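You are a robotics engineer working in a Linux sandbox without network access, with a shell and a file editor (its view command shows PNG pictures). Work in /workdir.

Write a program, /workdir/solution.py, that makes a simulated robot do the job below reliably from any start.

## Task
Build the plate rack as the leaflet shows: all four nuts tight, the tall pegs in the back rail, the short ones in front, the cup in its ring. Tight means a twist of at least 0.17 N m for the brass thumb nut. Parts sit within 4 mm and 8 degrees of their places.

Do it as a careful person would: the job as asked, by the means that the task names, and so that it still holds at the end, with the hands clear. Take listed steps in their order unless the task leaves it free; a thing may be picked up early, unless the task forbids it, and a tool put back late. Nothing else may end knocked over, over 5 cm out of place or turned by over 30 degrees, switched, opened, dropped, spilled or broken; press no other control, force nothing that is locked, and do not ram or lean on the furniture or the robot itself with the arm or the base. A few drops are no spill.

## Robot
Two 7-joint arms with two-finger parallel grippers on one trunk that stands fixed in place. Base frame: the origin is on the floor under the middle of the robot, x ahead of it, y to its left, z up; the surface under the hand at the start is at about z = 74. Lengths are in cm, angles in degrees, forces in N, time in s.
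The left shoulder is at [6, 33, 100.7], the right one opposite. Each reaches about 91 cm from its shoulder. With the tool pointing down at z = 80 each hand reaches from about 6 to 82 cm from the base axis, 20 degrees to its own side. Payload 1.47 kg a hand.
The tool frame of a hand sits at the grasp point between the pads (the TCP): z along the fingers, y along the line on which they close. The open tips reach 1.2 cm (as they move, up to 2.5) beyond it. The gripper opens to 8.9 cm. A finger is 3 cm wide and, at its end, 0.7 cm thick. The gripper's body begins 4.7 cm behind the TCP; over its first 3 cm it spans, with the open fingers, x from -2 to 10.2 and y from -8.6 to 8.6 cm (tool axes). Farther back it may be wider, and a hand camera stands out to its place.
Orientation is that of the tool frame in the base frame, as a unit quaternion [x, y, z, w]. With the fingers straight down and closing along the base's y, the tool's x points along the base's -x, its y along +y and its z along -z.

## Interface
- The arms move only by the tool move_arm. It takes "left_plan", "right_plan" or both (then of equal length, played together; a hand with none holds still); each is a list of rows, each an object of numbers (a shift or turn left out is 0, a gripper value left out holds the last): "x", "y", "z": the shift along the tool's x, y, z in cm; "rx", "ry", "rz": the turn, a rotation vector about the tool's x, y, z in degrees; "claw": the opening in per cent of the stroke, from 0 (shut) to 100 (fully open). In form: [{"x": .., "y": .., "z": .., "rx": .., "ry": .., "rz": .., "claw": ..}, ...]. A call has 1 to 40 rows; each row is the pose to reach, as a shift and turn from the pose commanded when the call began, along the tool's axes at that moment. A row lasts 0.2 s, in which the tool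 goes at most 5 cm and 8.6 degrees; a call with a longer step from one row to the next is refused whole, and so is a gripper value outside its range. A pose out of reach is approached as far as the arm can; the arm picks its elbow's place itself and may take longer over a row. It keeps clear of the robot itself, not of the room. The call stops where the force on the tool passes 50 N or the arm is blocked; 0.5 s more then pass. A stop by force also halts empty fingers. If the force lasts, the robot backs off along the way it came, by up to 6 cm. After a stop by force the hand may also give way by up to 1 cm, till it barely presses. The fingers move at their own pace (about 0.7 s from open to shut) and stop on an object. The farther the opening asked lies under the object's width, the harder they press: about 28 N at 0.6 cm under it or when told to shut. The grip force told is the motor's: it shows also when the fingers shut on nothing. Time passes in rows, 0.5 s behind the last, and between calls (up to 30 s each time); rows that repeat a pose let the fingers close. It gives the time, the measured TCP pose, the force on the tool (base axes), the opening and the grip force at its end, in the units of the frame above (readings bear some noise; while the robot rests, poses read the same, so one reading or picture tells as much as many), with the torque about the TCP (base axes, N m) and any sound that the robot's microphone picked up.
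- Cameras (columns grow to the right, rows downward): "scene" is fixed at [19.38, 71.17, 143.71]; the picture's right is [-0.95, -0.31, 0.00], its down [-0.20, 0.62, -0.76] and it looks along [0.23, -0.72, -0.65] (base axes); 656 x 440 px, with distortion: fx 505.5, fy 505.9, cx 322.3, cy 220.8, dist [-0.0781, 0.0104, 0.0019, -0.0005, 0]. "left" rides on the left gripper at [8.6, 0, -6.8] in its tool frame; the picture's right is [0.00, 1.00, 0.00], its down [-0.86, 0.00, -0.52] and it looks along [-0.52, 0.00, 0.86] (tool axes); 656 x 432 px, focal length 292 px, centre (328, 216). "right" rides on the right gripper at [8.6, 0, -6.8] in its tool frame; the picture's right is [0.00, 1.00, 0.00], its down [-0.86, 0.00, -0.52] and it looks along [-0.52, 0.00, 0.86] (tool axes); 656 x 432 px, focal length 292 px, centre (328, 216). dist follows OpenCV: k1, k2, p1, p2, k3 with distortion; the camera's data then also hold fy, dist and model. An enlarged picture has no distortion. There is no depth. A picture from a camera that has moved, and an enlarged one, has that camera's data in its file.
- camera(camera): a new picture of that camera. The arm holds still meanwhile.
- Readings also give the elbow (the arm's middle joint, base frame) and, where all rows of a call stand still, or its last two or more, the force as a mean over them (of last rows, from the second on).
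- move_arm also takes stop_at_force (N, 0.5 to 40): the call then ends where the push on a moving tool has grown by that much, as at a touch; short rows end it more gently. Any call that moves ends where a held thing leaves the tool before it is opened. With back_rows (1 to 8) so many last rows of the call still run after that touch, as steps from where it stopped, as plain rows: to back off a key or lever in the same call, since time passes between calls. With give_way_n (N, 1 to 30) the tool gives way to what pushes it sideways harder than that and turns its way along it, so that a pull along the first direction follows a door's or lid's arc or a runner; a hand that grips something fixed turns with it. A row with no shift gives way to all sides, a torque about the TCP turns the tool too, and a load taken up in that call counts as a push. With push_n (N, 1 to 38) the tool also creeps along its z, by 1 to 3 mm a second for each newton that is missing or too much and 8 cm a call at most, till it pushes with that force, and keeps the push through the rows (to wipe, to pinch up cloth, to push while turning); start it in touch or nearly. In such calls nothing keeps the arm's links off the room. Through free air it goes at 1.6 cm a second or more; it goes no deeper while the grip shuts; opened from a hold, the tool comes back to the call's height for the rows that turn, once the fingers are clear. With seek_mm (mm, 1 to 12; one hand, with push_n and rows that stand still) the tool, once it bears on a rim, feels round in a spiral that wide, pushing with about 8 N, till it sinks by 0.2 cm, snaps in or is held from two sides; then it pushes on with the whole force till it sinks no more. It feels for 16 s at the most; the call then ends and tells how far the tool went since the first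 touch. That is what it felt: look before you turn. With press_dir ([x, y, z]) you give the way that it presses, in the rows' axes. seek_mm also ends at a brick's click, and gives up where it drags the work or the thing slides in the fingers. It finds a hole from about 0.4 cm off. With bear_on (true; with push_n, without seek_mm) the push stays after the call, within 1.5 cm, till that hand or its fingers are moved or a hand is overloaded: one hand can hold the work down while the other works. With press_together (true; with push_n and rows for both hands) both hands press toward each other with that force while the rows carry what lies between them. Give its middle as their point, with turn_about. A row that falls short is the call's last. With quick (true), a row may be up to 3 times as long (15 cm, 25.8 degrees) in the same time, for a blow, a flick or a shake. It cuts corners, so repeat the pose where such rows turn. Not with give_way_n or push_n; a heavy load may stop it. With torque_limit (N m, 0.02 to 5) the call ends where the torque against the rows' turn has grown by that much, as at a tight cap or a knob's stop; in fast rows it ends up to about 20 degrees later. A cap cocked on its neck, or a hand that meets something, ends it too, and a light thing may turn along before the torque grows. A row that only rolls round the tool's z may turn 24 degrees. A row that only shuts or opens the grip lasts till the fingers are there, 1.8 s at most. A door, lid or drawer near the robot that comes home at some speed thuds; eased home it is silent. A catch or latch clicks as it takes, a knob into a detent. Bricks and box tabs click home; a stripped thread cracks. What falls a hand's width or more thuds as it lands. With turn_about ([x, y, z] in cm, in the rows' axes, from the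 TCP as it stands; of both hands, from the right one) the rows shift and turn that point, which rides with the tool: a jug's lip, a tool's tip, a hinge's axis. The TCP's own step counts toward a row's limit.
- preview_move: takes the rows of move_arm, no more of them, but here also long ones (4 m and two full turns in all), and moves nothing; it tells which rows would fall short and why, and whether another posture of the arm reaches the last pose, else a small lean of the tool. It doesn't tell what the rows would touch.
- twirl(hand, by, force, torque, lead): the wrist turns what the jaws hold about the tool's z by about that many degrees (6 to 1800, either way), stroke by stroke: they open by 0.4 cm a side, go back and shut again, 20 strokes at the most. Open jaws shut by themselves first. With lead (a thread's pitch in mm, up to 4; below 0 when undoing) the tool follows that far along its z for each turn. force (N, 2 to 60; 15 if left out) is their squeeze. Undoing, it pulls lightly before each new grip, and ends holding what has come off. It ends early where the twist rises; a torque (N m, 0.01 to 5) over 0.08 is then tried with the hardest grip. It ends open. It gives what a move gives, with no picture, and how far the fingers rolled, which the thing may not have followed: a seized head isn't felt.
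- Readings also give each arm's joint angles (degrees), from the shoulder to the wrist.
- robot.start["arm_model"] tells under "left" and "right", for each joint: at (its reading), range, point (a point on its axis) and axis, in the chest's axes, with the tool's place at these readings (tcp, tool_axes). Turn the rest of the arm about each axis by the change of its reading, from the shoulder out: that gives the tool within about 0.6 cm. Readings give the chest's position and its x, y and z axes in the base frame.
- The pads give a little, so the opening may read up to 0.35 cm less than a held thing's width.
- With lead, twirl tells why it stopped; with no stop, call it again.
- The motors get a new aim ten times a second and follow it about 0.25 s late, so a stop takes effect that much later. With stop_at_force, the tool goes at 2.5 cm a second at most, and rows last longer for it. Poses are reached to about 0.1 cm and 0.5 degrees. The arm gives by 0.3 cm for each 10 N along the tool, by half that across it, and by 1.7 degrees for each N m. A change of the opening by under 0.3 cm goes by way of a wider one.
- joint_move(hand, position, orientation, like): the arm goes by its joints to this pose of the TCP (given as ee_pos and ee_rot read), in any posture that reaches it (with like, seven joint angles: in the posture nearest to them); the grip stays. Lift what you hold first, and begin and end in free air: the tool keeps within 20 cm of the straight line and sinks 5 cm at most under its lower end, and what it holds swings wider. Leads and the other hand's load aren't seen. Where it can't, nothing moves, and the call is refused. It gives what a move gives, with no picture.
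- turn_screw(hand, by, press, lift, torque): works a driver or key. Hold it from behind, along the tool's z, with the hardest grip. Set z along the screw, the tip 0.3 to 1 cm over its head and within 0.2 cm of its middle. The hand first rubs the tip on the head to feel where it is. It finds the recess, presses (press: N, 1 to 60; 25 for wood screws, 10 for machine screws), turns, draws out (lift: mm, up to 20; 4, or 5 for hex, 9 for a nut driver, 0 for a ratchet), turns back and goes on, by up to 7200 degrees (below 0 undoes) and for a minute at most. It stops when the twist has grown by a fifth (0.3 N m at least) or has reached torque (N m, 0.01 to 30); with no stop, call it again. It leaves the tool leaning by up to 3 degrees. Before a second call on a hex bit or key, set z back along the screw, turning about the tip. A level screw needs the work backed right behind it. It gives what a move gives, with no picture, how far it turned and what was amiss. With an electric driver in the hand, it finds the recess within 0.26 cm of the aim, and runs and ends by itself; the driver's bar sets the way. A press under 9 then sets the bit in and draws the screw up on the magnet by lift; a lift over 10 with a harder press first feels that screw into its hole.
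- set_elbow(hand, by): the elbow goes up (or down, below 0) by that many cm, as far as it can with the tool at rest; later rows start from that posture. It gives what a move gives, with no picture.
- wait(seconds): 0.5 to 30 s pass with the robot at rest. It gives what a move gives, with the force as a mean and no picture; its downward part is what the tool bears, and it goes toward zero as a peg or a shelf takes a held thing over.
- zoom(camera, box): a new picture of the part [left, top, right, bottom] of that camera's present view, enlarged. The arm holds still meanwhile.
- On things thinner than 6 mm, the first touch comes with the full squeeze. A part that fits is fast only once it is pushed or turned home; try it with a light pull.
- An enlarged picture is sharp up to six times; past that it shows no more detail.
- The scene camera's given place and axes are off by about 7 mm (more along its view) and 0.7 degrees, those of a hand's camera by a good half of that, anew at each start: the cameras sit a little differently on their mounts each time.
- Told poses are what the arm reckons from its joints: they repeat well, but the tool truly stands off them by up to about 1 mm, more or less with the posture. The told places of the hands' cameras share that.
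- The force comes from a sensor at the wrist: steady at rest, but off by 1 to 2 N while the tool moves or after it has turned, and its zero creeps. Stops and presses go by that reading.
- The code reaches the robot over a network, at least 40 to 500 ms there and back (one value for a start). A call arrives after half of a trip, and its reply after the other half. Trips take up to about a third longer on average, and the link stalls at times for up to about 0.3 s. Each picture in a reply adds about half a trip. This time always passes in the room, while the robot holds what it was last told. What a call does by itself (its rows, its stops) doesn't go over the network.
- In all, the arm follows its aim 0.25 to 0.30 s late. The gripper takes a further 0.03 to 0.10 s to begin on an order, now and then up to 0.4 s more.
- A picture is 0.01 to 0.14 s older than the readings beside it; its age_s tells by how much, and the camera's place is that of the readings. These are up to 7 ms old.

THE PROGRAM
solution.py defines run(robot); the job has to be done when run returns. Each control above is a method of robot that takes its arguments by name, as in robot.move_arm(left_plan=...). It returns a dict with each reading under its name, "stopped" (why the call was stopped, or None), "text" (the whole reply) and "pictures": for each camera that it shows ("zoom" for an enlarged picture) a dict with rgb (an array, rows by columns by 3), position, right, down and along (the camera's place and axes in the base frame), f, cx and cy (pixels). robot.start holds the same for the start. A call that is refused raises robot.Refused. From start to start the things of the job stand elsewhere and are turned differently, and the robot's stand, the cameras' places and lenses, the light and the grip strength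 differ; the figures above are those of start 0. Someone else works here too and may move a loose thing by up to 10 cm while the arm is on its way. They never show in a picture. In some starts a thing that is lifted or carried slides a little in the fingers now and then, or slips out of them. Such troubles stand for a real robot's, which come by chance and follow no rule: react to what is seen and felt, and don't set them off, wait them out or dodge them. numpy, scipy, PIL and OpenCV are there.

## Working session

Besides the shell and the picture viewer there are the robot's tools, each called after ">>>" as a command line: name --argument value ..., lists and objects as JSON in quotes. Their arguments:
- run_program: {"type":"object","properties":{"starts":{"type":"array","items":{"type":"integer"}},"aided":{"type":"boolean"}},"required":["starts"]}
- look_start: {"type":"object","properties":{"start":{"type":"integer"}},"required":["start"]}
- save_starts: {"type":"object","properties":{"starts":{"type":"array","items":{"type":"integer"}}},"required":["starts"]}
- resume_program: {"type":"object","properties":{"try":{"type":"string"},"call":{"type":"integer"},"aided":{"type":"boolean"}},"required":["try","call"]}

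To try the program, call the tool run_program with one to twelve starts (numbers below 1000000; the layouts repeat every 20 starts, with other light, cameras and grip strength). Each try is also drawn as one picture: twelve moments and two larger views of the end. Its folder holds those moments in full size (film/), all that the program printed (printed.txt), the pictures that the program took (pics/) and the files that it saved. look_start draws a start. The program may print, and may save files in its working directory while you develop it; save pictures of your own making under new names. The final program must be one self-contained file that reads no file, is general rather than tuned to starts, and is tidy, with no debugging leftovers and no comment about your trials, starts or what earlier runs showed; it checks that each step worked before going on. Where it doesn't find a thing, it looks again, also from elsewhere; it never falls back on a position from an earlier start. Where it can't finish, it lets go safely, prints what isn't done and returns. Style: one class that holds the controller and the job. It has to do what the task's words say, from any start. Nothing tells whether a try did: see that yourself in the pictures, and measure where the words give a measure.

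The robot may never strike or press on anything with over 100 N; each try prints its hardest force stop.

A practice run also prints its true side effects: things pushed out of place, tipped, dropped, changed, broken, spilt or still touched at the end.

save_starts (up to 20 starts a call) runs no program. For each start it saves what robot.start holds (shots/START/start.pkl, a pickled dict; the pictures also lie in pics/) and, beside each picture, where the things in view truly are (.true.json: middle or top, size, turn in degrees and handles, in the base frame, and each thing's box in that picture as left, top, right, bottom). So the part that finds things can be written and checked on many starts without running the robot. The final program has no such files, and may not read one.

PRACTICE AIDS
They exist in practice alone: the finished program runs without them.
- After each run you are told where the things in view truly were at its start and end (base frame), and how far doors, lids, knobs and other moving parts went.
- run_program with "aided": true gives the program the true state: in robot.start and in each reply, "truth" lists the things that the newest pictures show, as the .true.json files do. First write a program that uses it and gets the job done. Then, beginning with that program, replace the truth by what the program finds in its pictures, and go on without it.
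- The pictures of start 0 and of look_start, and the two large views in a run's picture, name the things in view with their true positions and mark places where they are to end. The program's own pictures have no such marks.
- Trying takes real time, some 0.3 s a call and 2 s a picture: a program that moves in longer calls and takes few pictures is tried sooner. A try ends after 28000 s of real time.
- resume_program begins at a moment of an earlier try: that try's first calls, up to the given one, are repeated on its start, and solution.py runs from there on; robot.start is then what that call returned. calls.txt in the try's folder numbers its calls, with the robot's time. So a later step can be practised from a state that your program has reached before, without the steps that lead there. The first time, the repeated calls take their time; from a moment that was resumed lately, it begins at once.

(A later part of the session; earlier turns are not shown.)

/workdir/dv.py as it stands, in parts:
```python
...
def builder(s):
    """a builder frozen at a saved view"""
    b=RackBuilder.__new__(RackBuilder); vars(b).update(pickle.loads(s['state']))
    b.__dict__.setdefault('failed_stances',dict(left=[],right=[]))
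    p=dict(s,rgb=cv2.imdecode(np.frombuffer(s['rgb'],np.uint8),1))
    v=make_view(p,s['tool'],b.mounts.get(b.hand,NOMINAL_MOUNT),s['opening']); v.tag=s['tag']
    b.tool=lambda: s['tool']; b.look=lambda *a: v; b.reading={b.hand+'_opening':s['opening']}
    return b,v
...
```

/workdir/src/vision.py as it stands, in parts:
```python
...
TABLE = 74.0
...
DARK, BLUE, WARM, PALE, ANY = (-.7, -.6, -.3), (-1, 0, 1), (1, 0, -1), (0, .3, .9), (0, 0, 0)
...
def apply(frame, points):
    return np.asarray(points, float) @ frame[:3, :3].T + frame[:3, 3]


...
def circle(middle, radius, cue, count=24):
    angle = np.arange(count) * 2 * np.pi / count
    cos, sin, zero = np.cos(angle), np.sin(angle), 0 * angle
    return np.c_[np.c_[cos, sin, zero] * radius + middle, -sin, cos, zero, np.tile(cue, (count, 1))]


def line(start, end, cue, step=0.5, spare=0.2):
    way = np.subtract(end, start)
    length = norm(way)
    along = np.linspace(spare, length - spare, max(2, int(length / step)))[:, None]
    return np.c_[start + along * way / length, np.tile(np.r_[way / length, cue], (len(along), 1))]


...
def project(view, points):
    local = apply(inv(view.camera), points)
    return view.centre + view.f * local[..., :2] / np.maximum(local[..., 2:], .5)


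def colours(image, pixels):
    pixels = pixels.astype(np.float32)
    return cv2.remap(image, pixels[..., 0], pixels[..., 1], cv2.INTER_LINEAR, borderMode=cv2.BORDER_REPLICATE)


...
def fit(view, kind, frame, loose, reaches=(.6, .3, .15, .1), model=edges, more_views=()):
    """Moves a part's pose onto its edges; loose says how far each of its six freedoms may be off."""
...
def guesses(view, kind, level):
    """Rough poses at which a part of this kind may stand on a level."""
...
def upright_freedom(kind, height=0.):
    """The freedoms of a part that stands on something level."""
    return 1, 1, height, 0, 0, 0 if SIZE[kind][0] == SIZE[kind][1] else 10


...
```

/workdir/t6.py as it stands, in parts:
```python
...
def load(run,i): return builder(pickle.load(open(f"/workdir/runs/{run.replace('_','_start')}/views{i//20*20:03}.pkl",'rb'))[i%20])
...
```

```bash
cd /workdir && sed -n 800,1080p src/control.py; cat src/dev.py; cat mk.py
```

```text
            self.find_stand()
        raise LookupError(f'the fingers did not get hold of the {kind}')

    # Setting right what fell over

    def free_spot(self, kind, frame):
        """A pose on the bare table, not far from the part, with room all round."""
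        def cost(spot):
            points = apply(spot, hull(kind))[:, :2]
            to_edge = min((points - low).min(), (high - points).min())
            return norm((spot - frame)[:2, 3]) / 15 - min(8, tree.query(points)[0].min(), 1.5 * to_edge + 1)

        tree, (low, high) = cKDTree(self.obstacles(kind, frame)[:, :2]), self.extent
        places = product(np.arange(low[0], self.workplace[0], 1.5), np.arange(low[1], high[1], 1.5), [TABLE])
        yaws = range(0, 180, 30) if kind in BARS else (90,)
        return min((pose(place, (0, 0, yaw)) for place, yaw in product(places, yaws)), key=cost)

    def put_down(self, spot):
        """Lowers the held part onto the table until it or a finger touches, and lets go; gives its pose."""
        self.travel(raised(self.unwound(placing_stance(self.held.kind, self.held.grip, spot, self.held.place_yaw)), 1.5))
        self.lower(3.5, 4, .12)
        self.check_hold()
        frame = self.part_pose()
        self.let_go()
        self.glide(steps(self.stance, raised(self.stance, 5), 1.))
        return frame

    def drag(self, stance, way):
        """Presses the shut fingertips on what they touch in this stance, and draws them along."""
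        self.travel(raised(stance, 2.5), 0)
        if self.lower(3, 4, .12):
            self.play(steps(self.stance, self.stance + np.r_[way[:2], 0, 0, 0], .1), push_n=5)
            self.take_bearings()
        self.glide(steps(self.stance, raised(self.stance, 5), 1.))

    def tip_over(self, middle, way, width):
        """Rolls a bar of this present width onto its next face, by its upper edge."""
        edge, height = middle + way * (width / 2 - .25), sum(SIZE['rail'][1:]) - width
        obstacles, shift = self.obstacles(), np.r_[4.1 * way[:2], 0, 0, 0]
        stances = [self.unwound(np.r_[edge[:2], TABLE + height + finger_reach(0), heading(way) + turn, 0])
                   for turn in (90, -90, 0, 180)]
        self.drag(min(stances, key=lambda one: self.strain(one, 0, obstacles) + self.strain(one + shift, 0, obstacles)), shift)

    def draw_clear(self, kind, frame):
        """Slides or rolls a low part away from what leaves the fingers no room beside it."""
        obstacles, points, choices = self.obstacles(kind, frame), apply(frame, hull(kind)), []
        tree = cKDTree(obstacles[obstacles[:, 2] > points[:, 2].min() + .5, :2])
        top = np.r_[middle_of(kind, frame)[:2], points[:, 2].max()]
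        options = list(product([False], range(0, 360, 45), range(0, 360, 90), (0,), (0, -.7, -1.2)))
        if kind not in BARS and abs(frame[2, 2]) < .3:
            options = [option for option in options if option[1] in (0, 180)]
            options += product([True], (90, 270), (0, 180), (0, -10, 10), (1.1, .4, -.3))
        for rolls, angle, turn, tilt, lead in options:
            way = pose(turn=(0, 0, long_heading(kind, frame) + angle))[:3, 0] * (lead + 1.1 if rolls else 2)
            stance = self.unwound(np.r_[top, heading(way) + turn, tilt])
            stance[:3] = apply(tool_pose(stance), (-lead * np.cos(np.radians(turn)), 0, -finger_reach(0)))
            room = sum(min(2, tree.query((points + share * way)[:, :2])[0].min()) for share in (.2, .6, 1))
            choices.append((self.strain(stance, 0, obstacles) - 6 * room, stance, way * (1 + rolls)))
        _, stance, way = min(choices, key=lambda choice: choice[0])
        log('draw', _, stance, way)  #D
        self.strike_off(kind, frame)
        self.drag(stance, way)

    def set_right(self, kind, frame):
        """Takes a part that has fallen over to a free spot; turns it a quarter turn toward upright if there is room."""
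        self.strike_off(kind, frame)
        spot = self.free_spot(kind, frame)
        plan = self.choose_grip(kind, frame, spot)
        if kind not in BARS and plan.cost > 20:
            choices, (_, width, height) = [(plan.cost - 10, spot, plan)], SIZE[kind]
            for yaw in range(0, 360, 45):
                bed = turned(kind, spot @ pose((0, 0, (width - height) / 2), (0, 0, yaw)), (90, 0, 0))
                first = self.choose_grip(kind, frame, bed)
                choices.append((first.cost + self.choose_grip(kind, bed, spot).cost, bed, first))
            _, spot, plan = min(choices, key=lambda choice: choice[0])
        self.pick(kind, plan)
        _, top_side, top_down = self.tool()[:3, :3].T @ frame[:3, 2]
        width = self.read('opening')
        frame = self.put_down(spot)
        if kind in BARS and (width < np.mean(SIZE[kind][1:]) or top_down > 0):
            self.tip_over(middle_of(kind, frame), -np.sign(top_side) * self.tool()[:3, 1], width)
        elif kind in PEGS and upright(spot):
            self.loose[kind].append(pose((*frame[:2, 3], TABLE)))
            self.mislaid = None

    # Fitting

    def bring(self, target, height):
        """Holds the part exactly over target."""
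        goal = raised(placing_stance(self.held.kind, self.held.grip, target, self.stance[3]), height)
        if abs(goal[3] - self.stance[3]) < .1 and abs(goal[4] - self.stance[4]) < .7:
            goal[3:] = self.stance[3:]
        over = raised(goal, max(0, self.stance[2] - goal[2]))
        self.glide(steps(self.stance, over, 1.5, 4.) + steps(over, goal, 1.))
        for _ in range(2):
            part = self.part_pose()
            error = target[:3, 3] + (0, 0, height) - part[:3, 3]
            turn = wrap(heading(target[:, 0]) - heading(part[:, 0]), 180) if self.held.kind == 'rail' else 0
            log('bring', error, turn)  #D
            if norm(error[:2]) < .07 and abs(error[2]) < .15 and abs(turn) < .3:
                return
            self.play([self.stance + np.r_[.7 * error, .7 * turn * (abs(turn) > .3), 0]] * 2)

    def over_seat(self, seat):
        """Carries the part to where the camera sees both it and its seat; gives the seat's pose."""
        kind = seat.kind
        for height in (0, 7, 0):
            target = self.board @ seat.local
            stance = placing_stance(kind, self.held.grip, target, self.held.place_yaw)
            ahead, aside = pose(turn=(0, 0, stance[3] - heading(self.board[:, 0])))[:2, :2].T
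            x = seat.local[0, 3]
            spot = {'bearer': (.7 * x, 0), 'nut': (np.clip(x - 6 * ahead[0], -9, 9), -3 * ahead[1]), 'rail': (5 * ahead[0], 0),
                    'cup': (x, 0) + 7.5 * aside * np.sign(aside @ (1, -1.1))}.get(kind, (x, 0))
            stance[:3] += apply(self.board, (*spot, STUD_TOP + 2.2 + height)) - target[:3, 3]
            if kind == 'cup':
                stance[2] = max(stance[2], *self.clear_heights([stance], SIZE[kind][1]))
            self.travel(stance)
            if self.measure_grip():
                target = self.seat_in(self.look(), seat)
                if target is not None:
                    return target
                if height:
                    self.find_board()
        self.put_down(self.free_spot(kind, self.part_pose()))
        raise LookupError(f'the {kind} and its place were not both to be seen')

    def gap(self, target):
        """How far the held part stands over its seat."""
        self.check_hold()
        return self.part_pose()[2, 3] - target[2, 3]

    def feel_for_seat(self, force):
        self.play([self.stance] * 3, push_n=force, seek_mm=2.5, press_dir=(-self.aim[2, :3]).tolist())
        self.take_bearings()

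    def let_go(self):
        kind, self.held, self.mislaid = self.held.kind, None, self.part_pose()[:2, 3]
        self.set_opening(SIZE[kind][1] + PLAY[kind])
        self.settle()

    def push_home(self, target):
        """Lowers the held part and feels its way past every edge that it catches on; tells whether it is down."""
        kind = self.held.kind
        home = .8 if kind == 'nut' else .28
        for force in (8, 8, 11, 14):
            self.lower(self.gap(target) + .9, 10 if kind in BARS else 6, .2, .6)
            log('gap', kind, self.gap(target), (self.part_pose() - target)[:2, 3])  #D
            if home < self.gap(target) < ENTRY[kind] + .3:
                self.feel_for_seat(force)
                log('gap after seek', kind, self.gap(target), (self.part_pose() - target)[:2, 3])  #D
            if not home < self.gap(target) < ENTRY[kind] - .5:
                break
        return -.35 < self.gap(target) < home

    def has_entered(self, seat):
        """Whether the held part stands squarely on this seat's studs, or in its hole or ring, however high."""
        offset = inv(self.board @ seat.local) @ self.part_pose()
        square = seat.kind not in BARS or norm(offset[1:3, 0]) < .035
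        return seat.kind == self.held.kind and square and norm(offset[:2, 3]) < .6 and offset[2, 3] < ENTRY[seat.kind] - .2

    def insert(self, seat):
        """Sets the held part onto its studs, or into its hole or ring."""
        kind, entry, target = seat.kind, ENTRY[seat.kind], self.board @ seat.local
        for _ in range(4):
            if not self.has_entered(seat):
                target = self.over_seat(seat)
                self.bring(target, entry + .3)
            if self.push_home(target):
                seen = self.sight(kind, self.part_pose(), (.3, .3, .05, 0, kind in BARS, kind in BARS))
                if seen is not None and norm((seen - target)[:2, 3]) < .8 and abs(seen[2, 0]) < (.035 if kind in BARS else .09):
                    return
            if kind in BARS and self.measure_grip() and self.has_entered(seat):
                self.let_go()  # pulled back, it would jam and lift the board
                raise LookupError(f'the {kind} stuck on its studs')
            self.bring(target, entry + 1)
        raise LookupError(f'the {kind} did not go into its place')

    def turning_range(self):
        """The span of yaw, half a turn at most, through which the hand rolls most easily where it stands."""
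        obstacles, free = self.obstacles(), []
        obstacles = obstacles[obstacles[:, 2] > self.stance[2]]
        for yaw in self.stance[3] - self.wrist_roll() + np.arange(-160, 161, 5):
            stance = np.r_[self.stance[:3], yaw, 0]
            points = apply(tool_pose(stance), hand_corners(3.3))
            crowded = len(obstacles) and cKDTree(obstacles).query(points)[0].min() < 2
            if self.room_behind(stance, 3.3) > 1.2 and not crowded:
                free.append(yaw)
        spans = np.split(free, np.nonzero(np.diff(free) > 6)[0] + 1)
        span = min(spans, key=lambda span: abs(span - self.stance[3]).min(initial=999))
        if len(span) < 10:
            raise RuntimeError('there is no room to turn the nut')
        low = np.clip(self.stance[3] - self.wrist_roll() - 85, span[0], max(span[0], span[-1] - 170))
        return low, min(low + 170, span[-1])

    def stroke(self, place, yaws, pace, twist):
        """Turns the nut from one yaw toward the other, following its thread; tells whether the twist was reached."""
        start, end = np.r_[place, yaws[0], 0], np.r_[place, yaws[1], 0]
        end[2] = max(TABLE + SIZE['frame'][2] + NUT_GRIP_HEIGHT, end[2] - NUT_PITCH * (yaws[0] - yaws[1]) / 360)
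        centred = np.r_[place, self.stance[3], 0]
        self.glide(steps(self.stance, centred, 1., 4.) + steps(centred, start, 4., 22.))
        self.play([self.stance], 0)
        gripped = abs(self.read('opening') - SIZE['nut'][1]) < .45
        stopped = gripped and self.play(steps(self.stance, end, 4., pace), torque_limit=twist)
        self.play([self.stance], SIZE['nut'][1] + PLAY['nut'])
        if not gripped:
            raise LookupError('the nut is not on its stud')
        return bool(stopped) and 'torque' in stopped

    def screw_down(self):
        """Runs the held nut down its stud and tightens it."""
        place = self.part_pose()[:3, 3] + (0, 0, NUT_GRIP_HEIGHT)
        low, high = self.turning_range()
        middle = np.clip(self.stance[3] - self.wrist_roll(), low + 22, high - 22)
        self.let_go()
        log('screw', low, high, place)  #D
        for _ in range(int(10 * 360 / (high - low))):
            snug = self.stroke(place, (high, low), 22., SNUG_TWIST)
            place[2] = self.stance[2]
            if snug and any(self.stroke(place, (middle + 22, middle - 22), 3., twist) for twist in TIGHT_TWISTS):
                log('turned', _ * (high - low))  #D
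                return
        raise LookupError('the nut does not come tight')

    # The job

    def fit_part(self, seat):
        """Fits a part into this seat, or into the one that it has fallen into."""
        kind = seat.kind
        if not self.held:
            frame = self.next_part(kind)
            if not upright(frame):
                self.set_right(kind, frame)
                raise LookupError(f'the {kind} had to be turned upright first')
            self.pick(kind, self.choose_grip(kind, frame, self.board @ seat.local))
        seat = next((other for other in self.seats if not other.done and self.has_entered(other)), seat)
        self.insert(seat)
        if kind == 'nut':
            self.screw_down()
        else:
            self.let_go()
        self.glide(steps(self.stance, raised(self.stance, 4.5), 1.5))
        seat.done, self.mislaid = True, None
        if kind == 'bearer' or not self.sits(seat):
            self.review([seat])

    def assemble(self):
        for seat in self.seats:
            while not seat.done:
                self.checkpoint()  #D
                self.persist(12, self.fit_part, seat)
        self.review([seat for seat in self.seats if seat.kind not in BARS])

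    def persist(self, tries, step, *arguments):
        for _ in range(tries):
            try:
                return step(*arguments)
            except LookupError as trouble:
                if type(trouble) is not LookupError: raise  #D
                print(f'Trying again: {trouble}.')
                log('TROUBLE', trouble)  #D
        raise RuntimeError('a step went wrong time and again')

    def withdraw(self):
        """Sets down what the hand still holds and takes the hand up, clear of everything."""
        for _ in range(3):
            with suppress(LookupError, self.robot.Refused):
                if self.held:
                    self.put_down(self.free_spot(self.held.kind, self.part_pose()))
                return self.rise()

    def build(self):
        try:
            if not self.mounts:  #D
                self.persist(4, self.survey)
            self.persist(3, self.assemble)
            print('The rack is built.')
        except (RuntimeError, self.robot.Refused) as trouble:
            missing = [seat.kind for seat in self.seats if not seat.done]
            print(f'Stopped: {trouble}. Not done:', ', '.join(missing) or 'the last check')
        finally:
            self.withdraw()


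import sys, pickle, base64, traceback, zlib
np.set_printoptions(linewidth=250, suppress=True, precision=2)
LOG, VIEWS, STATES, FITS = [], [], {}, []
def log(*a):
    LOG.append(' '.join(' '.join(f'{x:.3g}' if isinstance(x, float) else str(x) for x in a).replace('array', '').replace('[ ', '[').split()).replace(' ]', ']').replace('[ ', '['))
class Spy:
    def __init__(s, r): s.r = r; s.start = r.start; s.Refused = r.Refused; s.n = 0; s.drop = None; s.planned = set(); s.rng = np.random.default_rng()
    def __getattr__(s, name):
        def f(**k):
            h = s.b.hand
            if name == 'move_arm' and s.b.held and s.drop and len(k[h + '_plan']) > 4:
                s.drop[0] -= 1
            if name == 'move_arm' and s.b.held and s.drop and s.drop[0] < 0:
                rows = k[h + '_plan']; i = int(s.drop[1] * (len(rows) - 2)); s.drop = None
                rows = [dict(r) for r in (rows + rows[-1:] * 3)[:i + 4]]; rows[i]['claw'] = (SIZE[s.b.held.kind][1] + 1.) / .089
                s.r.move_arm(**{h + '_plan': rows}); s.n += 1; log('DROP', s.b.held.kind, i, len(k[h + '_plan']))
                r = s.r.move_arm(**{h + '_plan': [dict(claw=0 if s.b.held.kind != 'cup' else 80)]})
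                if s.b.held.kind == 'cup': r[h + '_opening'] = 0.
                r['stopped'] = 'the held thing left the tool; the commanded pose is now the measured one'
            else:
                r = getattr(s.r, name)(**k)
            s.n += 1
            if name in ('camera', 'zoom'):
                p = list(r['pictures'].values())[0]; b = s.b
                VIEWS.append(dict(p, rgb=cv2.imencode('.png', p['rgb'])[1].tobytes(), tool=b.tool(), opening=b.read('opening'), hand=h, truth=r.get('truth'),
                                  tag=traceback.extract_stack()[-3].name, args={k: v for k, v in sys._getframe(2).f_locals.items() if k in ('kind', 'frame', 'freedom')}, state=b.state()))
                log(f'#{s.n} V{len(VIEWS)-1}', VIEWS[-1]['tag'], round(p['f'] / 292, 1))
            else:
                rows = k.get(h + '_plan', [])
                T = pose(r[h + '_ee_pos'], Rotation.from_quat(r[h + '_ee_rot']).as_rotvec(degrees=True))
                ang = np.array([heading((-T[1, 1], T[0, 1])), heading((-T[2, 2], T[2, 0])), np.degrees(T[2, 1])])
                log(f'#{s.n} t{r["time"]}', h[0], name.replace('move_arm', 'mv'), len(rows) or '', {a: v for a, v in k.items() if 'plan' not in a and a not in ('hand', 'press_dir')} or '',
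                    np.array(r[h + '_ee_pos']), ang.round(1), *(('F', np.array(r[h + '_ft_force']), 'M', np.array(r[h + '_moment'])) if len(k) > 1 and 'elbow' not in name else ()), f"o{r[h + '_opening']}/{r[h + '_finger_force']:.0f}", *[w.upper() for w in ('thud', 'crack', 'click', 'sound') if w in r['text']],
                    'J', *[round(r[h + '_joint angles'][j]) for j in (0, 2, 5, 6)], 'ez', round(r[h + '_elbow'][2]), (r['stopped'] or '').replace("; the commanded pose now lies on the row's line, as far along as the tool got", ' LINE').replace('the force on the tool changed by as much as was asked', 'FORCE').replace('; the commanded pose is now the measured one', ' MEAS').replace(' (left hand)', '').replace(' (right hand)', ''),
                    {a: v for a, v in r.items() if any(w in a for w in ('sound', 'rolled', 'strokes', 'touch', 'heard'))} or '')
            return r
        return f
class Dev(RackBuilder):
    def state(self):
        return pickle.dumps({k: v for k, v in vars(self).items() if k not in ('robot', 'reading')})
    def checkpoint(self):
        n = sum(s.done for s in self.seats)
        STATES[n] = (self.robot.n, self.state(), {k: v for k, v in self.reading.items() if k not in ('pictures', 'truth', 'text')})
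        log('==== SEAT', n, 'call', self.robot.n)
        if DROPS and n not in self.robot.planned:
            self.robot.planned.add(n); rng = self.robot.rng
            if rng.random() < DROPS.get(self.seats[n].kind[0], 0): self.robot.drop = [int(rng.random() < .25), rng.random()]
        if n >= STOP_AT: raise RuntimeError('dev stop')
def run(robot):
    spy = Spy(robot)
    if RESUME:
        n, state, reading = pickle.loads(zlib.decompress(base64.b64decode(RESUME)))
        blank = dict(rgb=np.zeros((432, 656, 3), np.uint8), f=292., cx=328., cy=216.)
        spy.start = {**reading, 'pictures': {'left': blank, 'right': blank}}; spy.n = n
    b = spy.b = Dev(spy)
    if RESUME: vars(b).update(pickle.loads(state))
    try:
        EXPERIMENT(b) if 'EXPERIMENT' in globals() else b.build()
    except Exception:
        print(traceback.format_exc()[-900:]); log(traceback.format_exc())
    finally:
        open('log.txt', 'w').write('\n'.join(LOG) + '\n'); pickle.dump(STATES, open('states.pkl', 'wb'))
        for i in range(0, len(VIEWS), 20): pickle.dump(VIEWS[i:i + 20], open(f'views{i:03}.pkl', 'wb'))
"""mk.py [stop=N] [resume=RUN:SEAT] [exp=file]"""
import sys,pickle,base64,zlib,glob
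o=dict(a.split('=') for a in sys.argv[1:])
s=open('src/vision.py').read()+open('src/control.py').read()+open('src/dev.py').read()
r=None
if 'resume' in o:
    run,n=o['resume'].split(':'); d=glob.glob(f'runs/{run}*')[0]; st=pickle.load(open(d+'/states.pkl','rb'))[int(n)]
    r=base64.b64encode(zlib.compress(pickle.dumps(st))); print('resume',d,'call',st[0])
s+=f"\nRESUME = {r!r}\nSTOP_AT = {o.get('stop',99)}\n"
s+=f"DROPS = { {k[0]: float(k[1:]) for k in o['drops'].split(',')} if 'drops' in o else None}\n"
if 'exp' in o: s+=open(o['exp']).read()
open('solution.py','w').write(s)
```

```bash
cd /workdir && cat t13.py; cat t6.py; cat ed.py; cat ev.py; cat seg.sh ctx.sh; ls runs | tail -14
```

```text
from t6 import *
ims=[];L=[]
for run in sorted(glob.glob('runs/018*')):
    r=run[5:].replace('start','')
    for i in (2,8):
        b,v=load(r,i)
        if b.leaflet is not None: continue
        fits=sorted([fit(v,'leaflet',g,upright_freedom('leaflet',1)) for g in guesses(v,'leaflet',TABLE)],key=lambda f:-f.share*f.seen)
        print(r,i,[(place_and_turn(f.pose)[[0,1,5]].round(1).tolist(),round(float(f.share),2),round(float(f.seen),2),bool(right_colour(v,'leaflet',f.pose))) for f in fits[:1]])
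        if r[-2:] in('99',): ims.append(draw(v,fits[:1]));L.append(r)
grid(ims,L,3,.4)
from dv import *
def load(run,i): return builder(pickle.load(open(f"/workdir/runs/{run.replace('_','_start')}/views{i//20*20:03}.pkl",'rb'))[i%20])
def back(v,px,z):
    d=v.camera[:3,:3]@np.r_[(np.array(px)-v.centre)/v.f,1]; return v.camera[:3,3]+d*(z-v.camera[2,3])/d[2]
if __name__=='__main__':
    b,v=load('015_41',41); p=back(v,(365/.75,102/.75),75.2); print(p, v.camera[:3,3])
    for g in stray_guesses(v,'nut',74,30):
        if norm(middle_of('nut',g)[:2]-p[:2])<1.5:
            r=fit(v,'nut',g,stray_freedom('nut'),(.7,.35,.15),outline); print(middle_of('nut',g),g[:3,2],middle_of('nut',r.pose),r.share)
def edit(path,*pairs):
    s=open('/workdir/src/'+path+'.py').read()
    for a,b in pairs:
        if isinstance(a,tuple):
            i=s.index(a[0]);j=s.index(a[1],i+1);s=s[:i]+b+s[j:]
        else:
            assert s.count(a)==1,(s.count(a),a)
            s=s.replace(a,b)
    open('/workdir/src/'+path+'.py','w').write(s)
"""ev.py run ... : compact story of every seat with trouble"""
import sys,re,itertools,glob
AB={'drawn clear':'DRAW','slipped out':'slip','turned upright':'UP','not where it had':'moved','did not get hold':'miss','did not get to':'noreach','held up':'heldup','no room':'noroom','not both':'unseen','not in its place':'notinplace','stuck':'stuck','did not go into':'nofit','not on its stud':'nostud','come tight':'loose','check the camera':'calib'}
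runs=[d for a in sys.argv[1:] for d in sorted(glob.glob('runs/'+(a.replace('_','_start') if '_' in a else a+'_*')))]
for run in runs:
    out=[];fails=0
    for seg in ('-1 \n'+open(f'{run}/log.txt').read()).split('==== SEAT '):
        ev=[]
        for l in seg.split('\n'):
            if l.startswith('DROP'): ev.append('D')
            elif l.startswith('TROUBLE'): ev.append(next((v for k,v in AB.items() if k in l),l))
            elif l.startswith('strays 1'): ev.append('s')
            elif l.startswith('strays 2'):
                m=re.search(r'\[\(\[([^\]]*)\]',l)
                if m: x=m.group(1).replace(',',' ').split(); ev.append(f'(z{float(x[2]):.1f} u{float(x[3]):.1f} {x[4]})')
                else: ev.append('x')
            elif l.startswith('plan') and float(re.search(r'(left|right) (\S+)',l).group(2))>25: ev.append('c'+re.search(r'(left|right) (\S+)',l).group(2))
            elif l.startswith('FAIL'): ev.append('FAIL')
            elif l.startswith('Traceback'): ev.append('CRASH')
        s=' '.join(k+(f'*{n}' if n>1 else '') for k,n in ((k,len(list(g))) for k,g in itertools.groupby(ev)))
        fails=fails+1 if 'FAIL' in ev else 0
        if ev and fails<2: out.append(f'  {seg.split()[0]}: '+s.replace('D slip','D')[:330])
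    print(run[5:],*(['\n'+'\n'.join(out)] if out else ['clean']))
#!/bin/bash
# seg.sh RUN FROMSEAT [TOSEAT]
awk -v a=$2 -v b=${3:-$2} '/^==== SEAT/{on=($3>=a&&$3<=b)} on' runs/$1/log.txt | sed -e "s/stopped in row/row/; s/'stop_at_force': /saf/; s/it sank and bears again, or is held from two sides/SANK/; s/the left tool went since the first touch/went/; s/the right tool went since the first touch/went/; s/ ez [0-9]*//" | cut -c1-${W:-190}
#!/bin/bash
# ctx.sh RUN PATTERN BEFORE AFTER [N]
grep -m${5:-1} -B$3 -A$4 -E "$2" runs/${1/_/_start}/log.txt | sed -e "s/stopped in row/row/; s/'stop_at_force': /saf/; s/'torque_limit': /tq/; s/it sank and bears again, or is held from two sides/SANK/; s/the [a-z]* tool went since the first touch/went/; s/view_from_above/vfa/; s/the torque grew by the amount asked/TORQUE/" | cut -c1-${W:-170}
017_start87
017_start88
018_start101
018_start107
018_start80
018_start82
018_start83
018_start85
018_start86
018_start89
018_start90
018_start91
018_start96
018_start99
```

```bash
cd /workdir && cat t14.py; cat mv.py; cat exp_rec.py; python3 ev.py 018_107 | tail -5; tail -32 runs/018_start107*/log.txt | cut -c1-230
```

```text
from t6 import *
def prep(run,i):
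    b,v=load(run,i); S=pickle.load(open('runs/'+run.replace('_','_start')+'/states.pkl','rb'))
    c=RackBuilder.__new__(RackBuilder); vars(c).update(pickle.loads(S[0][1])); b.extent=np.percentile(c.obstacles()[:,:2],(0,100),axis=0); b.extent[1,0]=b.leaflet[0,3]
    def pick(kind,p): print('  ',p.hand,round(p.cost,1),p.pick,p.place,p.shift,round(clearance(p.pick,SIZE[kind][1]+.9,b.obstacles(kind,p.frame)),2)); raise LookupError
    b.pick=pick; b.drag=lambda s,w: 0
    return b
import re
def after(run,pat,n=0):
    t=open('runs/'+run.replace('_','_start')+'/log.txt').read().split('\n'); k=[i for i,l in enumerate(t) if l.startswith(pat)][n]
    return next(int(re.search(r' V(\d+)',l)[1]) for l in t[k::-1] if ' V' in l)
for run,i,kind,f in (('017_87',81,'nut',None),('017_76',26,'bearer',None),('016_64',74,'nut',None),('017_81',after('017_81','draw'),'nut',turned('nut',pose((49.27,29.91,75.77),(0,0,-2.56)),(0,90,0))),('017_74',64,'nut',turned('nut',pose((45.3,35.9,75.55),(0,0,-45)),(0,45,0))),('017_78',53,'nut',turned('nut',pose((60.39,24.36,75.25)),(0,180,0)))):
    b=prep(run,i); t=time.process_time()
    f=[g for g in b.loose[kind] if not upright(g)][0] if f is None else f
    print(run,middle_of(kind,f),b.extent.ravel())
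    with suppress(LookupError): b.set_right(kind,f)
    b.draw_clear(kind,f); print(round(time.process_time()-t,1))
"""mv.py cols scale run:idx,idx ... : plain views"""
from dv import *
ims=[];L=[]
for a in sys.argv[3:]:
    run,idx=a.split(':')
    for i in map(int,idx.split(',')):
        s=pickle.load(open(f"/workdir/runs/{run.replace('_','_start')}/views{i//20*20:03}.pkl",'rb'))[i%20]
        ims.append(builder(s)[1].rgb); L.append(f"{run} {i}")
grid(ims,L,int(sys.argv[1]),float(sys.argv[2]))
def EXPERIMENT(b):
    if not b.mounts: b.persist(4, b.survey)
    for n, seat in enumerate(b.seats):
        if seat.done: continue
        if n >= STOP_AT: break
        STATES[n] = (b.robot.n, b.state(), {k: v for k, v in b.reading.items() if k not in ('pictures', 'truth', 'text')}); log('==== SEAT', n, 'call', b.robot.n)
        rng = b.robot.rng
        b.robot.drop = [int(rng.random() < .25), rng.random()] if rng.random() < DROPS.get(seat.kind[0], 0) else None
        try:
            with contextlib.redirect_stdout(None):
                while not seat.done: b.persist(12, b.fit_part, seat)
        except RuntimeError as e:
            print('FAIL', n, e); log('FAIL', e); b.withdraw()
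            return
    try: b.review([s for s in b.seats[4:] if s.done])
    except LookupError as e: print(e)
    b.withdraw()
import contextlib
018_start107 
  0: D s (z76.3 u0.0 0.92) UP s (z75.0 u1.0 0.93)
  2: D s (z77.5 u1.0 0.96)
  4: miss s (z74.7 u1.0 0.98)
  7: D s (z75.3 u-0.1 0.97) UP s (z75.2 u0.0 0.97) noreach CRASH
#486 t1119.3 l mv 10 [49.82 2.06 84.27] [-105.1 -30.5 -0.] o2.51/28 J 176 -92 117 -23 ez 108
bring [2.06 -2.94 -2.11] 0
#487 t1120.5 l mv 2 [50. 2.1 84.26] [-105. -30.5 -0.] o2.51/28 J 176 -92 117 -23 ez 108
bring [1.88 -2.98 -2.1] 0
#488 t1121.5 l mv 2 [49.99 2.1 84.26] [-105. -30.5 -0.] o2.51/28 J 176 -92 117 -23 ez 108
#489 t1126.8 l mv 28 {'stop_at_force': 6} [50.06 2.14 81.38] [-104.9 -30.6 -0.3] F [0.6 0. 0.9] M [-0.03 0.06 0.04] o2.51/28 J 175 -94 114 -22 ez 107 stopped in row 22: FORCE LINE
gap nut 0.619 [-1.81 3.02]
#490 V86 sight 3.8
sight nut [-0.01 0.02 -0. -0. -0. -0.] 0.87 0.821
#491 t1128.3 l mv 5 [49.97 2.18 81.46] [-104.9 -30.6 -0.1] o2.51/28 J 175 -92 117 -22 ez 106
bring [1.91 -3.06 1.4] 0
#492 t1129.5 l mv 2 [50.04 2.25 81.57] [-104.5 -30.7 -0.2] o2.51/28 J 175 -92 117 -22 ez 106
bring [1.84 -3.14 1.29] 0
#493 t1130.5 l mv 2 [50.14 2.21 81.56] [-104.5 -30.7 -0.2] o2.51/28 J 175 -92 117 -22 ez 106
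#494 t1132.8 l mv 7 [45.83 8.88 82.06] [-104.4 -37.8 0.2] o2.51/28 J 166 -91 123 -15 ez 107
#495 t1134.5 l set_elbow {'by': 25} [45.84 8.86 82.08] [-104.4 -37.8 0.] o2.51/28 J 175 -118 93 -22 ez 120
#496 t1136.7 l mv 6 [48.27 4.55 83.84] [-105. -38. -0.2] o2.51/28 J 175 -91 124 -20 ez 107
#497 t1137.8 l set_elbow {'by': 25} [48.27 4.55 83.85] [-105. -38. -0.2] o2.51/28 J 175 -91 124 -20 ez 107
#498 V87 measure_grip 2.8
grip nut change [-0.01 0.01 -0. 0. -0.06 -0.] 0.978 0.821
#499 V88 over_seat 1
frame [-0.08 0.01 0.06 0. 0. -0.17] 0.94 0.57
#500 t1139.9 l mv 9 [48.27 4.55 83.85] [-105. -38. -0.2] o2.51/28 J 175 -91 124 -20 ez 107
bring [3.49 -5.65 -1.83] 0
#501 t1140.9 l mv 2 [48.27 4.55 83.85] [-105. -38. -0.2] o2.51/28 J 175 -91 124 -20 ez 107
bring [3.49 -5.65 -1.83] 0
#502 t1142.0 l mv 2 [48.27 4.55 83.85] [-105. -38. -0.2] o2.51/29 J 175 -91 124 -20 ez 107
#503 t1148.3 l mv 27 {'stop_at_force': 6} [48.3 4.55 80.06] [-104.9 -38.1 -0.4] F [0.2 0.1 0.5] M [0.02 -0.02 0.01] o2.51/28 J 175 -94 122 -18 ez 105 stopped in row 27: FORCE LINE
gap nut -0.553 [-3.45 5.65]
#504 t1150.4 l mv 6 [46.87 6.82 82.66] [-104.9 -37.9 -0.5] o2.51/28 J 170 -91 124 -17 ez 107
bring [4.88 -7.91 0.06] 0
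Traceback (most recent call last): File "solution.py", line 1664, in run EXPERIMENT(b) if 'EXPERIMENT' in globals() else b.build() ~~~~~~~~~~^^^ File "solution.py", line 1684, in EXPERIMENT while not seat.done: b.persist(12, b.fit
```

```bash
cd /workdir && W=170 ./seg.sh 018_start107 7 | grep -v '^#.*V[0-9]' | sed -n 22,75p
```

```text
frame [-0.15 -0.08 0.01 0. 0. 0.28] 1 0.655
strays 1 [([43.98, -14.02, 77.12, 0.02, 0.9 , 1.]), ([50.13, -39.99, 76.47, -0.64, 0.91, 0.81]), ([32.64, -47.01, 76.88, 0.66, 0.81, 1.]), ([34. , -43.69, 79.07, 1. , 0.7
#435 t994.0 r mv 7 [45.01 -14.46 89.24] [3.3 14.7 -0.2] o8.88/0 J -16 44 31 20
#437 t996.9 r mv 8 [33.18 -13.08 88.53] [-9. 14.9 -0.] o8.88/0 J 0 46 39 35
strays 2 [([43.75, -14.24, 75.27, -0.05, 0.97, 1.])]
plan nut right 5.37 [43.8 -12.98 77.26 88.1 0.] [32.14 -4.88 77.25 90. 2.85] 1.1
#439 t1009.0 r mv 2 [33.19 -13.07 88.54] [-9. 14.9 -0.] o3.27/0 J -1 46 39 35
#440 t1013.6 r mv 18 [43.79 -12.99 83.75] [88.1 0.2 0.1] o3.27/0 J 4 24 40 -58
sight nut [-0.07 0. 0.01 0.12 -0.12 -0.] 0.897 1
#442 t1016.0 r mv 5 [43.75 -12.96 79.49] [88.1 0.1 -0.1] o3.27/0 J 5 22 33 -55
#443 t1018.4 r mv 8 {saf7} [43.78 -12.93 77.31] [88.1 0.1 -0.1] F [-0.3 0. 0.6] M [0. -0.03 0.] o3.27/0 J 6 21 30 -53
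#444 t1019.9 r mv 2 [43.78 -12.94 77.31] [88.1 0.1 -0.1] o2.57/27 J 6 21 30 -53
#445 t1023.9 r mv 15 [32.13 -4.85 78.74] [89.8 2.8 -0.1] o2.57/28 J 13 33 26 -44
#446 t1028.0 r mv 32 {saf4} [32.15 -4.81 77.38] [89.8 2.8 -0.] F [0.2 0.4 0.2] M [-0.08 0. 0.] o2.57/28 J 14 32 24 -41 row 16: FORCE LINE
#447 t1029.5 r mv 2 [32.14 -4.81 77.37] [89.8 2.8 -0.] o3.33/0 J 14 32 24 -41
#448 t1032.0 r mv 8 [32.07 -4.86 82.37] [89.8 2.8 -0.] o3.33/0 J 13 34 34 -49
TROUBLE the nut had to be turned upright first
#449 t1034.7 r mv 9 [31.84 -10.8 95.75] [85.3 15.2 -0.] o3.33/0 J 17 16 56 -68
#450 t1036.6 r mv 2 [31.84 -10.79 95.74] [85.3 15.2 -0.] o8.88/0 J 17 16 56 -68
frame [-0.04 0.02 0. 0. 0. -0.01] 1 0.0995
strays 1 [([32.15, -5.96, 75.52, 0.04, 0.91, 1.]), ([41.12, -0.03, 77.86, 0.01, 0.83, 0.66])]
#452 t1045.3 r mv 8 [37.33 -10.87 86.85] [80. 15. -0.2] o8.88/0 J 14 17 35 -70
#454 t1048.5 r mv 9 [28.16 -10.44 86.89] [113.2 15.1 -0.2] o8.88/0 J 22 16 46 -98
strays 2 [([32.15, -5.99, 75.24, 0.02, 0.97, 1.])]
plan nut left 8.58 [32.16 -4.21 76.61 -90.33 64.] [31.8 -7.33 76.9 -105. -24.92] 0
#456 t1058.0 r mv 9 [28.11 -10.4 102.01] [113.2 15.1 -0.2] o8.88/0 J 21 11 74 -89
#457 t1064.1 r mv 26 [31.99 -59.98 106.] [-46.1 0.3 -0.2] o8.88/0 J -46 0 78 0
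#458 t1070.6 l mv 28 [32.1 -4.18 83.04] [-90.5 63.9 0.2] o3.33/0 J 136 -112 -20 -76
sight nut [-0.05 -0.03 -0.02 0.16 0.18 -0.] 0.963 1
#460 t1072.9 l mv 5 [32.17 -4.18 79.38] [-90.3 63.9 0.2] o3.27/0 J 140 -119 -22 -80
#461 t1075.5 l mv 9 {saf7} [32.18 -4.17 76.63] [-90.3 63.9 0.2] F [0. 0. 0.1] M [0.02 0.01 0.] o3.27/0 J 141 -123 -23 -83
#462 t1077.0 l mv 2 [32.17 -4.17 76.63] [-90.5 63.9 0.2] o2.51/28 J 141 -123 -23 -83
#463 t1081.5 l mv 18 [31.89 -6.81 80.51] [-102.6 -12.4 -0.1] o2.51/28 J 175 -92 94 3
#464 t1082.7 l set_elbow {'by': 25} [31.9 -6.81 80.51] [-102.7 -12.4 -0.1] o2.51/27 J 175 -92 94 3
#465 t1084.0 l mv 6 [31.9 -6.81 80.51] [-102.6 -12.4 -0.1] o2.51/27 J 175 -92 94 3
#466 t1085.2 l set_elbow {'by': 25} [31.9 -6.81 80.51] [-102.7 -12.4 -0.1] o2.51/28 J 175 -92 94 3
TROUBLE the arm did not get to where it was sent
#467 t1088.3 l mv 11 [48.31 4.66 84.39] [-104.8 -25.3 0.1] o2.51/28 J 166 -95 105 -22
#468 t1089.8 l set_elbow {'by': 25} [48.3 4.69 84.34] [-105.3 -25.3 0.] o2.51/28 J 174 -118 84 -30
grip nut change [-0.06 0.03 0.02 -0. 0.07 0.] 0.935 0.821
frame [0.01 0.07 0.03 0. 0. -0.1] 0.99 0.488
#471 t1092.5 l mv 9 [50.9 0.34 84.42] [-105.1 -25.2 0.1] o2.51/28 J 175 -90 114 -25
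bring [0.93 -1.36 -2.02] 0
#472 t1093.5 l mv 2 [50.97 0.38 84.29] [-105. -25.3 -0.] o2.51/28 J 175 -90 114 -25
bring [0.86 -1.4 -1.89] 0
#473 t1094.6 l mv 2 [50.94 0.4 84.18] [-105. -25.3 -0.] o2.51/28 J 175 -90 114 -25
#474 t1099.1 l mv 27 {saf6} [51.03 0.28 82.13] [-105. -25.1 -0.1] F [1. -1.5 0.2] M [-0.01 -0.09 -0.04] o2.51/28 J 175 -92 112 -24 row 19: FORCE LINE
gap nut 1.13 [-0.8 1.29]
#475 t1104.3 l mv 3 {'push_n': 8, 'seek_mm': 2.5} [51.26 0.43 81.37] [-104.5 -25.9 -1.3] F [0.1 0.1 0.9] M [0.02 -0.03 0.] o2.51/28 J 175 -93 111 -23 row 3: SANK MEAS {'w
gap after seek nut 0.391 [-0.52 1.47]
sight nut [-0.03 0.01 0. 0. 0. 0.] 0.261 0.821
#477 t1106.0 l mv 5 [51.27 0.42 81.37] [-104.5 -25.9 -1.3] o2.51/28 J 175 -93 111 -23
bring [0.51 -1.46 1.71] 0
#478 t1107.9 l mv 2 [51.4 0.42 81.43] [-104.5 -25.9 -1.3] o2.51/28 J 175 -92 112 -23
```

```bash
cd /workdir && python3 -c "
import pickle
s=pickle.load(open('shots/0/start.pkl','rb'))
import pprint
pprint.pprint(s['arm_model'],width=200)
"; cat dv.py
```

```text
{'left': {'at': [39.98, -10.0, -12.69, 121.5, -2.36, 68.27, -151.62],
          'axis': [[0.0, 0.0, -1.0], [0.6425, 0.7663, 0.0], [0.133, -0.1115, -0.9848], [0.461, 0.8866, -0.0381], [-0.8176, 0.4411, 0.3701], [0.4748, 0.8801, 0.0001], [-0.0002, 0.0001, 1.0]],
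          'point': [[6.0, 33.0, 0.0], [6.0, 33.0, 0.0], [2.1, 36.27, 28.86], [6.71, 33.91, 29.74], [37.38, 17.72, 24.26], [37.38, 17.72, 24.26], [44.07, 14.11, 14.56]],
          'range': [[-175.0, 175.0], [-116.0, 118.0], [-175.0, 175.0], [-3.0, 181.0], [-175.0, 175.0], [-95.0, 178.0], [-175.0, 175.0]],
          'slides': [False, False, False, False, False, False, False],
          'tcp': [44.08, 14.11, -0.42],
          'tool_axes': [[-1.0, -0.0006, -0.0002], [-0.0006, 1.0, -0.0001], [0.0002, -0.0001, -1.0]]},
 'right': {'at': [88.86, -34.61, -63.27, 119.16, -30.98, 79.76, -143.58],
           'axis': [[0.0, 0.0, 1.0], [-0.9998, 0.0199, 0.0], [-0.0113, -0.5679, 0.8231], [-0.435, 0.7439, 0.5073], [0.7917, 0.5844, -0.178], [-0.5937, 0.8047, 0.0008], [-0.0006, 0.0005, -1.0]],
           'point': [[6.0, -33.0, 0.0], [6.0, -33.0, 0.0], [5.67, -49.64, 24.12], [10.4, -47.79, 25.46], [40.84, -30.29, 25.89], [40.84, -30.29, 25.89], [46.94, -25.77, 16.19]],
           'range': [[-175.0, 175.0], [-116.0, 118.0], [-175.0, 175.0], [-3.0, 181.0], [-175.0, 175.0], [-95.0, 178.0], [-175.0, 175.0]],
           'slides': [False, False, False, False, False, False, False],
           'tcp': [46.94, -25.76, 1.21],
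           'tool_axes': [[-1.0, 0.0, 0.0006], [0.0, 1.0, 0.0005], [-0.0006, 0.0005, -1.0]]}}
import pickle,time,glob,sys
exec(open('/workdir/src/vision.py').read()+open('/workdir/src/control.py').read())
from show import shots, grid
from lay import truth
np.set_printoptions(linewidth=200,suppress=True,precision=2)
def log(*a): print(*(f'{x:.3f}' if isinstance(x,float) else x for x in a))
def views(run):
    V=[]
    for f in sorted(glob.glob(f'/workdir/runs/{run}/views*.pkl')): V+=pickle.load(open(f,'rb'))
    return V
def builder(s):
    """a builder frozen at a saved view"""
    b=RackBuilder.__new__(RackBuilder); vars(b).update(pickle.loads(s['state']))
    b.__dict__.setdefault('failed_stances',dict(left=[],right=[]))
    p=dict(s,rgb=cv2.imdecode(np.frombuffer(s['rgb'],np.uint8),1))
    v=make_view(p,s['tool'],b.mounts.get(b.hand,NOMINAL_MOUNT),s['opening']); v.tag=s['tag']
    b.tool=lambda: s['tool']; b.look=lambda *a: v; b.reading={b.hand+'_opening':s['opening']}
    return b,v
def draw(v,fits=(),k=2,mask=True):
    im=v.rgb.copy()
    if mask: im[v.clear==0]=im[v.clear==0]*.8+(0,0,70)
    im=cv2.resize(im,None,fx=k,fy=k,interpolation=cv2.INTER_CUBIC).clip(0,255).astype('u1')
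    for f in fits:
        m=f.match
        if m is None: continue
        for p,g in zip(project(v,apply(f.pose,m.points)),m.good):
            cv2.circle(im,tuple(int(x) for x in (p+.5)*k),2,(0,255,0) if g else (255,0,255),-1)
    return im
def tpose(o):
    n=o['name'];c=o['centre']
    if 'board' in n: return 'board',pose((c[0],c[1],74),(0,0,o['yaw']))@pose((-4,0,0))
    if 'bearer' in n: return 'bearer',pose((c[0],c[1],c[2]-1),(0,0,o['yaw']+90))
    for k in ('rail','cup','nut','tall peg','short peg'):
        if k in n: return k,pose((c[0],c[1],c[2]-SIZE[k][2]/2),(0,0,o['yaw']))
    return n,None
_fit=fit; FITS=[]
def fit(view,*a,**k):
    r=_fit(view,*a,**k); FITS.append((view,a[0],r)); return r
if __name__=='__main__':
    V=views(sys.argv[1]); idx=[i for a in sys.argv[4:] for i in range(int(a.split('-')[0]),min(len(V),int(a.split('-')[-1])+1))]
    grid([builder(V[i])[1].rgb for i in idx],[f"{i} {V[i]['tag']}" for i in idx],int(sys.argv[2]),float(sys.argv[3]))
```

```bash
cd /workdir && cat > t15.py <<'E'
from t6 import *
for run in sorted(glob.glob('runs/01[78]*')):
    r=run[5:].replace('start','')
    try: S=pickle.load(open(run+'/views000.pkl','rb'))
    except: continue
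    out=[]
    for i,s in enumerate(S[:16]):
        b,v=builder(s)
        if b.leaflet is None and b.workplace is not None and i in (2,3,8) :
            fits=sorted([fit(v,'leaflet',g,upright_freedom('leaflet',1)) for g in guesses(v,'leaflet',TABLE)[::2]],key=lambda f:-f.share*f.seen)
            if not fits: continue
            f=fits[0]
            spots=line((-15, .3, 1.1), (15, .3, 1.1), ANY); c=np.median(colours(v.rgb,project(v,apply(f.pose,spots[:,:3]))[None])[0],axis=0)+1
            out.append(f'L{i} {f.share:.2f} {f.seen:.2f} {c.round()} {c[1:]/c[0]}')
        if i and b.stand is not None and prev.stand is None:
            spots=circle((0,0,2.4),1.5,ANY); c=np.median(colours(pv.rgb,project(pv,apply(b.stand,spots[:,:3]))[None])[0],axis=0)+1
            out.append(f'S {c[1:]/c[0]}')
        prev,pv=b,v
    print(r,*out)
E
OMP_NUM_THREADS=1 python3 t15.py
```

```text
017_72 L2 0.97 1.00 [151. 142. 126.] [0.94 0.84] L3 0.98 1.00 [161. 152. 135.] [0.95 0.84] S [0.94 0.83]
017_73 L2 0.96 1.00 [196. 186. 173.] [0.95 0.88] L8 1.00 1.00 [209. 197. 182.] [0.94 0.87] S [0.95 0.87]
017_74 L2 0.64 0.95 [171. 187. 186.] [1.09 1.08] L3 1.00 1.00 [149. 146. 137.] [0.98 0.92] S [0.97 0.9 ]
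017_75 L2 1.00 1.00 [152. 149. 138.] [0.98 0.9 ] L3 1.00 1.00 [165. 161. 149.] [0.98 0.91] L8 0.72 0.96 [82. 66. 46.] [0.8  0.56]
017_76 L2 1.00 1.00 [152. 161. 161.] [1.05 1.06] L8 0.97 0.54 [65. 68. 61.] [1.04 0.94] S [1.05 1.07]
017_77 L2 0.93 1.00 [143. 140. 133.] [0.98 0.93] L8 1.00 1.00 [150. 148. 140.] [0.98 0.93] S [0.94 0.87]
017_78 L2 0.74 0.88 [155. 167. 169.] [1.08 1.09] L8 0.69 0.89 [123. 120. 113.] [0.97 0.92] S [0.97 0.91]
017_79 L2 1.00 1.00 [147. 143. 128.] [0.97 0.87] L3 0.48 0.84 [159. 134.  88.] [0.84 0.55] L8 0.73 1.00 [72. 55. 35.] [0.77 0.48]
017_81 L2 1.00 1.00 [144. 143. 134.] [1.   0.94] L3 1.00 1.00 [135. 135. 127.] [0.99 0.94] S [1.   0.94]
017_84 L2 0.98 1.00 [153. 149. 144.] [0.97 0.94] L3 0.94 1.00 [167. 162. 156.] [0.97 0.93] S [0.97 0.93]
017_87 L2 0.98 1.00 [150. 146. 140.] [0.97 0.93] L3 0.97 1.00 [139. 136. 130.] [0.98 0.94] S [0.95 0.89]
017_88 L2 0.62 0.89 [116. 108. 110.] [0.93 0.95] L3 1.00 1.00 [136. 132. 123.] [0.97 0.9 ]
018_101 L2 1.00 1.00 [169. 158. 148.] [0.94 0.88] L8 0.97 1.00 [168. 158. 146.] [0.94 0.87] S [0.93 0.86]
018_107 L2 0.99 1.00 [158. 157. 148.] [1.   0.94] L8 1.00 1.00 [156. 158. 149.] [1.01 0.96] S [0.98 0.91]
018_80 L2 0.98 1.00 [145. 138. 124.] [0.95 0.86] L8 1.00 1.00 [155. 145. 128.] [0.94 0.83] S [0.93 0.83]
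018_82 L2 0.99 1.00 [172. 170. 164.] [0.99 0.96] L8 1.00 1.00 [159. 158. 153.] [0.99 0.96] S [0.99 0.95]
018_83 L2 0.96 1.00 [153. 148. 134.] [0.97 0.88] L8 1.00 1.00 [146. 141. 128.] [0.97 0.88] S [0.96 0.87]
018_85 L2 0.98 1.00 [178. 172. 159.] [0.97 0.89] L8 0.98 1.00 [185. 179. 164.] [0.96 0.88] S [0.95 0.86]
018_86 L2 1.00 1.00 [140. 138. 124.] [0.99 0.89] L8 1.00 1.00 [142. 140. 126.] [0.99 0.89] S [0.98 0.88]
018_89 L2 1.00 1.00 [173. 165. 156.] [0.96 0.9 ] L8 1.00 1.00 [163. 155. 147.] [0.95 0.9 ] S [0.96 0.92]
018_90 L2 1.00 1.00 [148. 148. 145.] [1.   0.98] L8 0.98 1.00 [141. 141. 139.] [1.   0.98] S [1.   0.98]
018_91 L2 0.98 1.00 [156. 153. 148.] [0.98 0.95] L8 1.00 1.00 [185. 182. 174.] [0.98 0.94] S [0.98 0.94]
018_96 L2 0.98 1.00 [182. 173. 157.] [0.95 0.86] L8 1.00 1.00 [183. 173. 156.] [0.94 0.85] S [0.94 0.85]
018_99 L2 1.00 1.00 [184. 151. 133.] [0.82 0.72] L3 1.00 1.00 [168. 137. 120.] [0.82 0.72] L8 0.71 1.00 [118.  76.  50.] [0.65 0.42]
```

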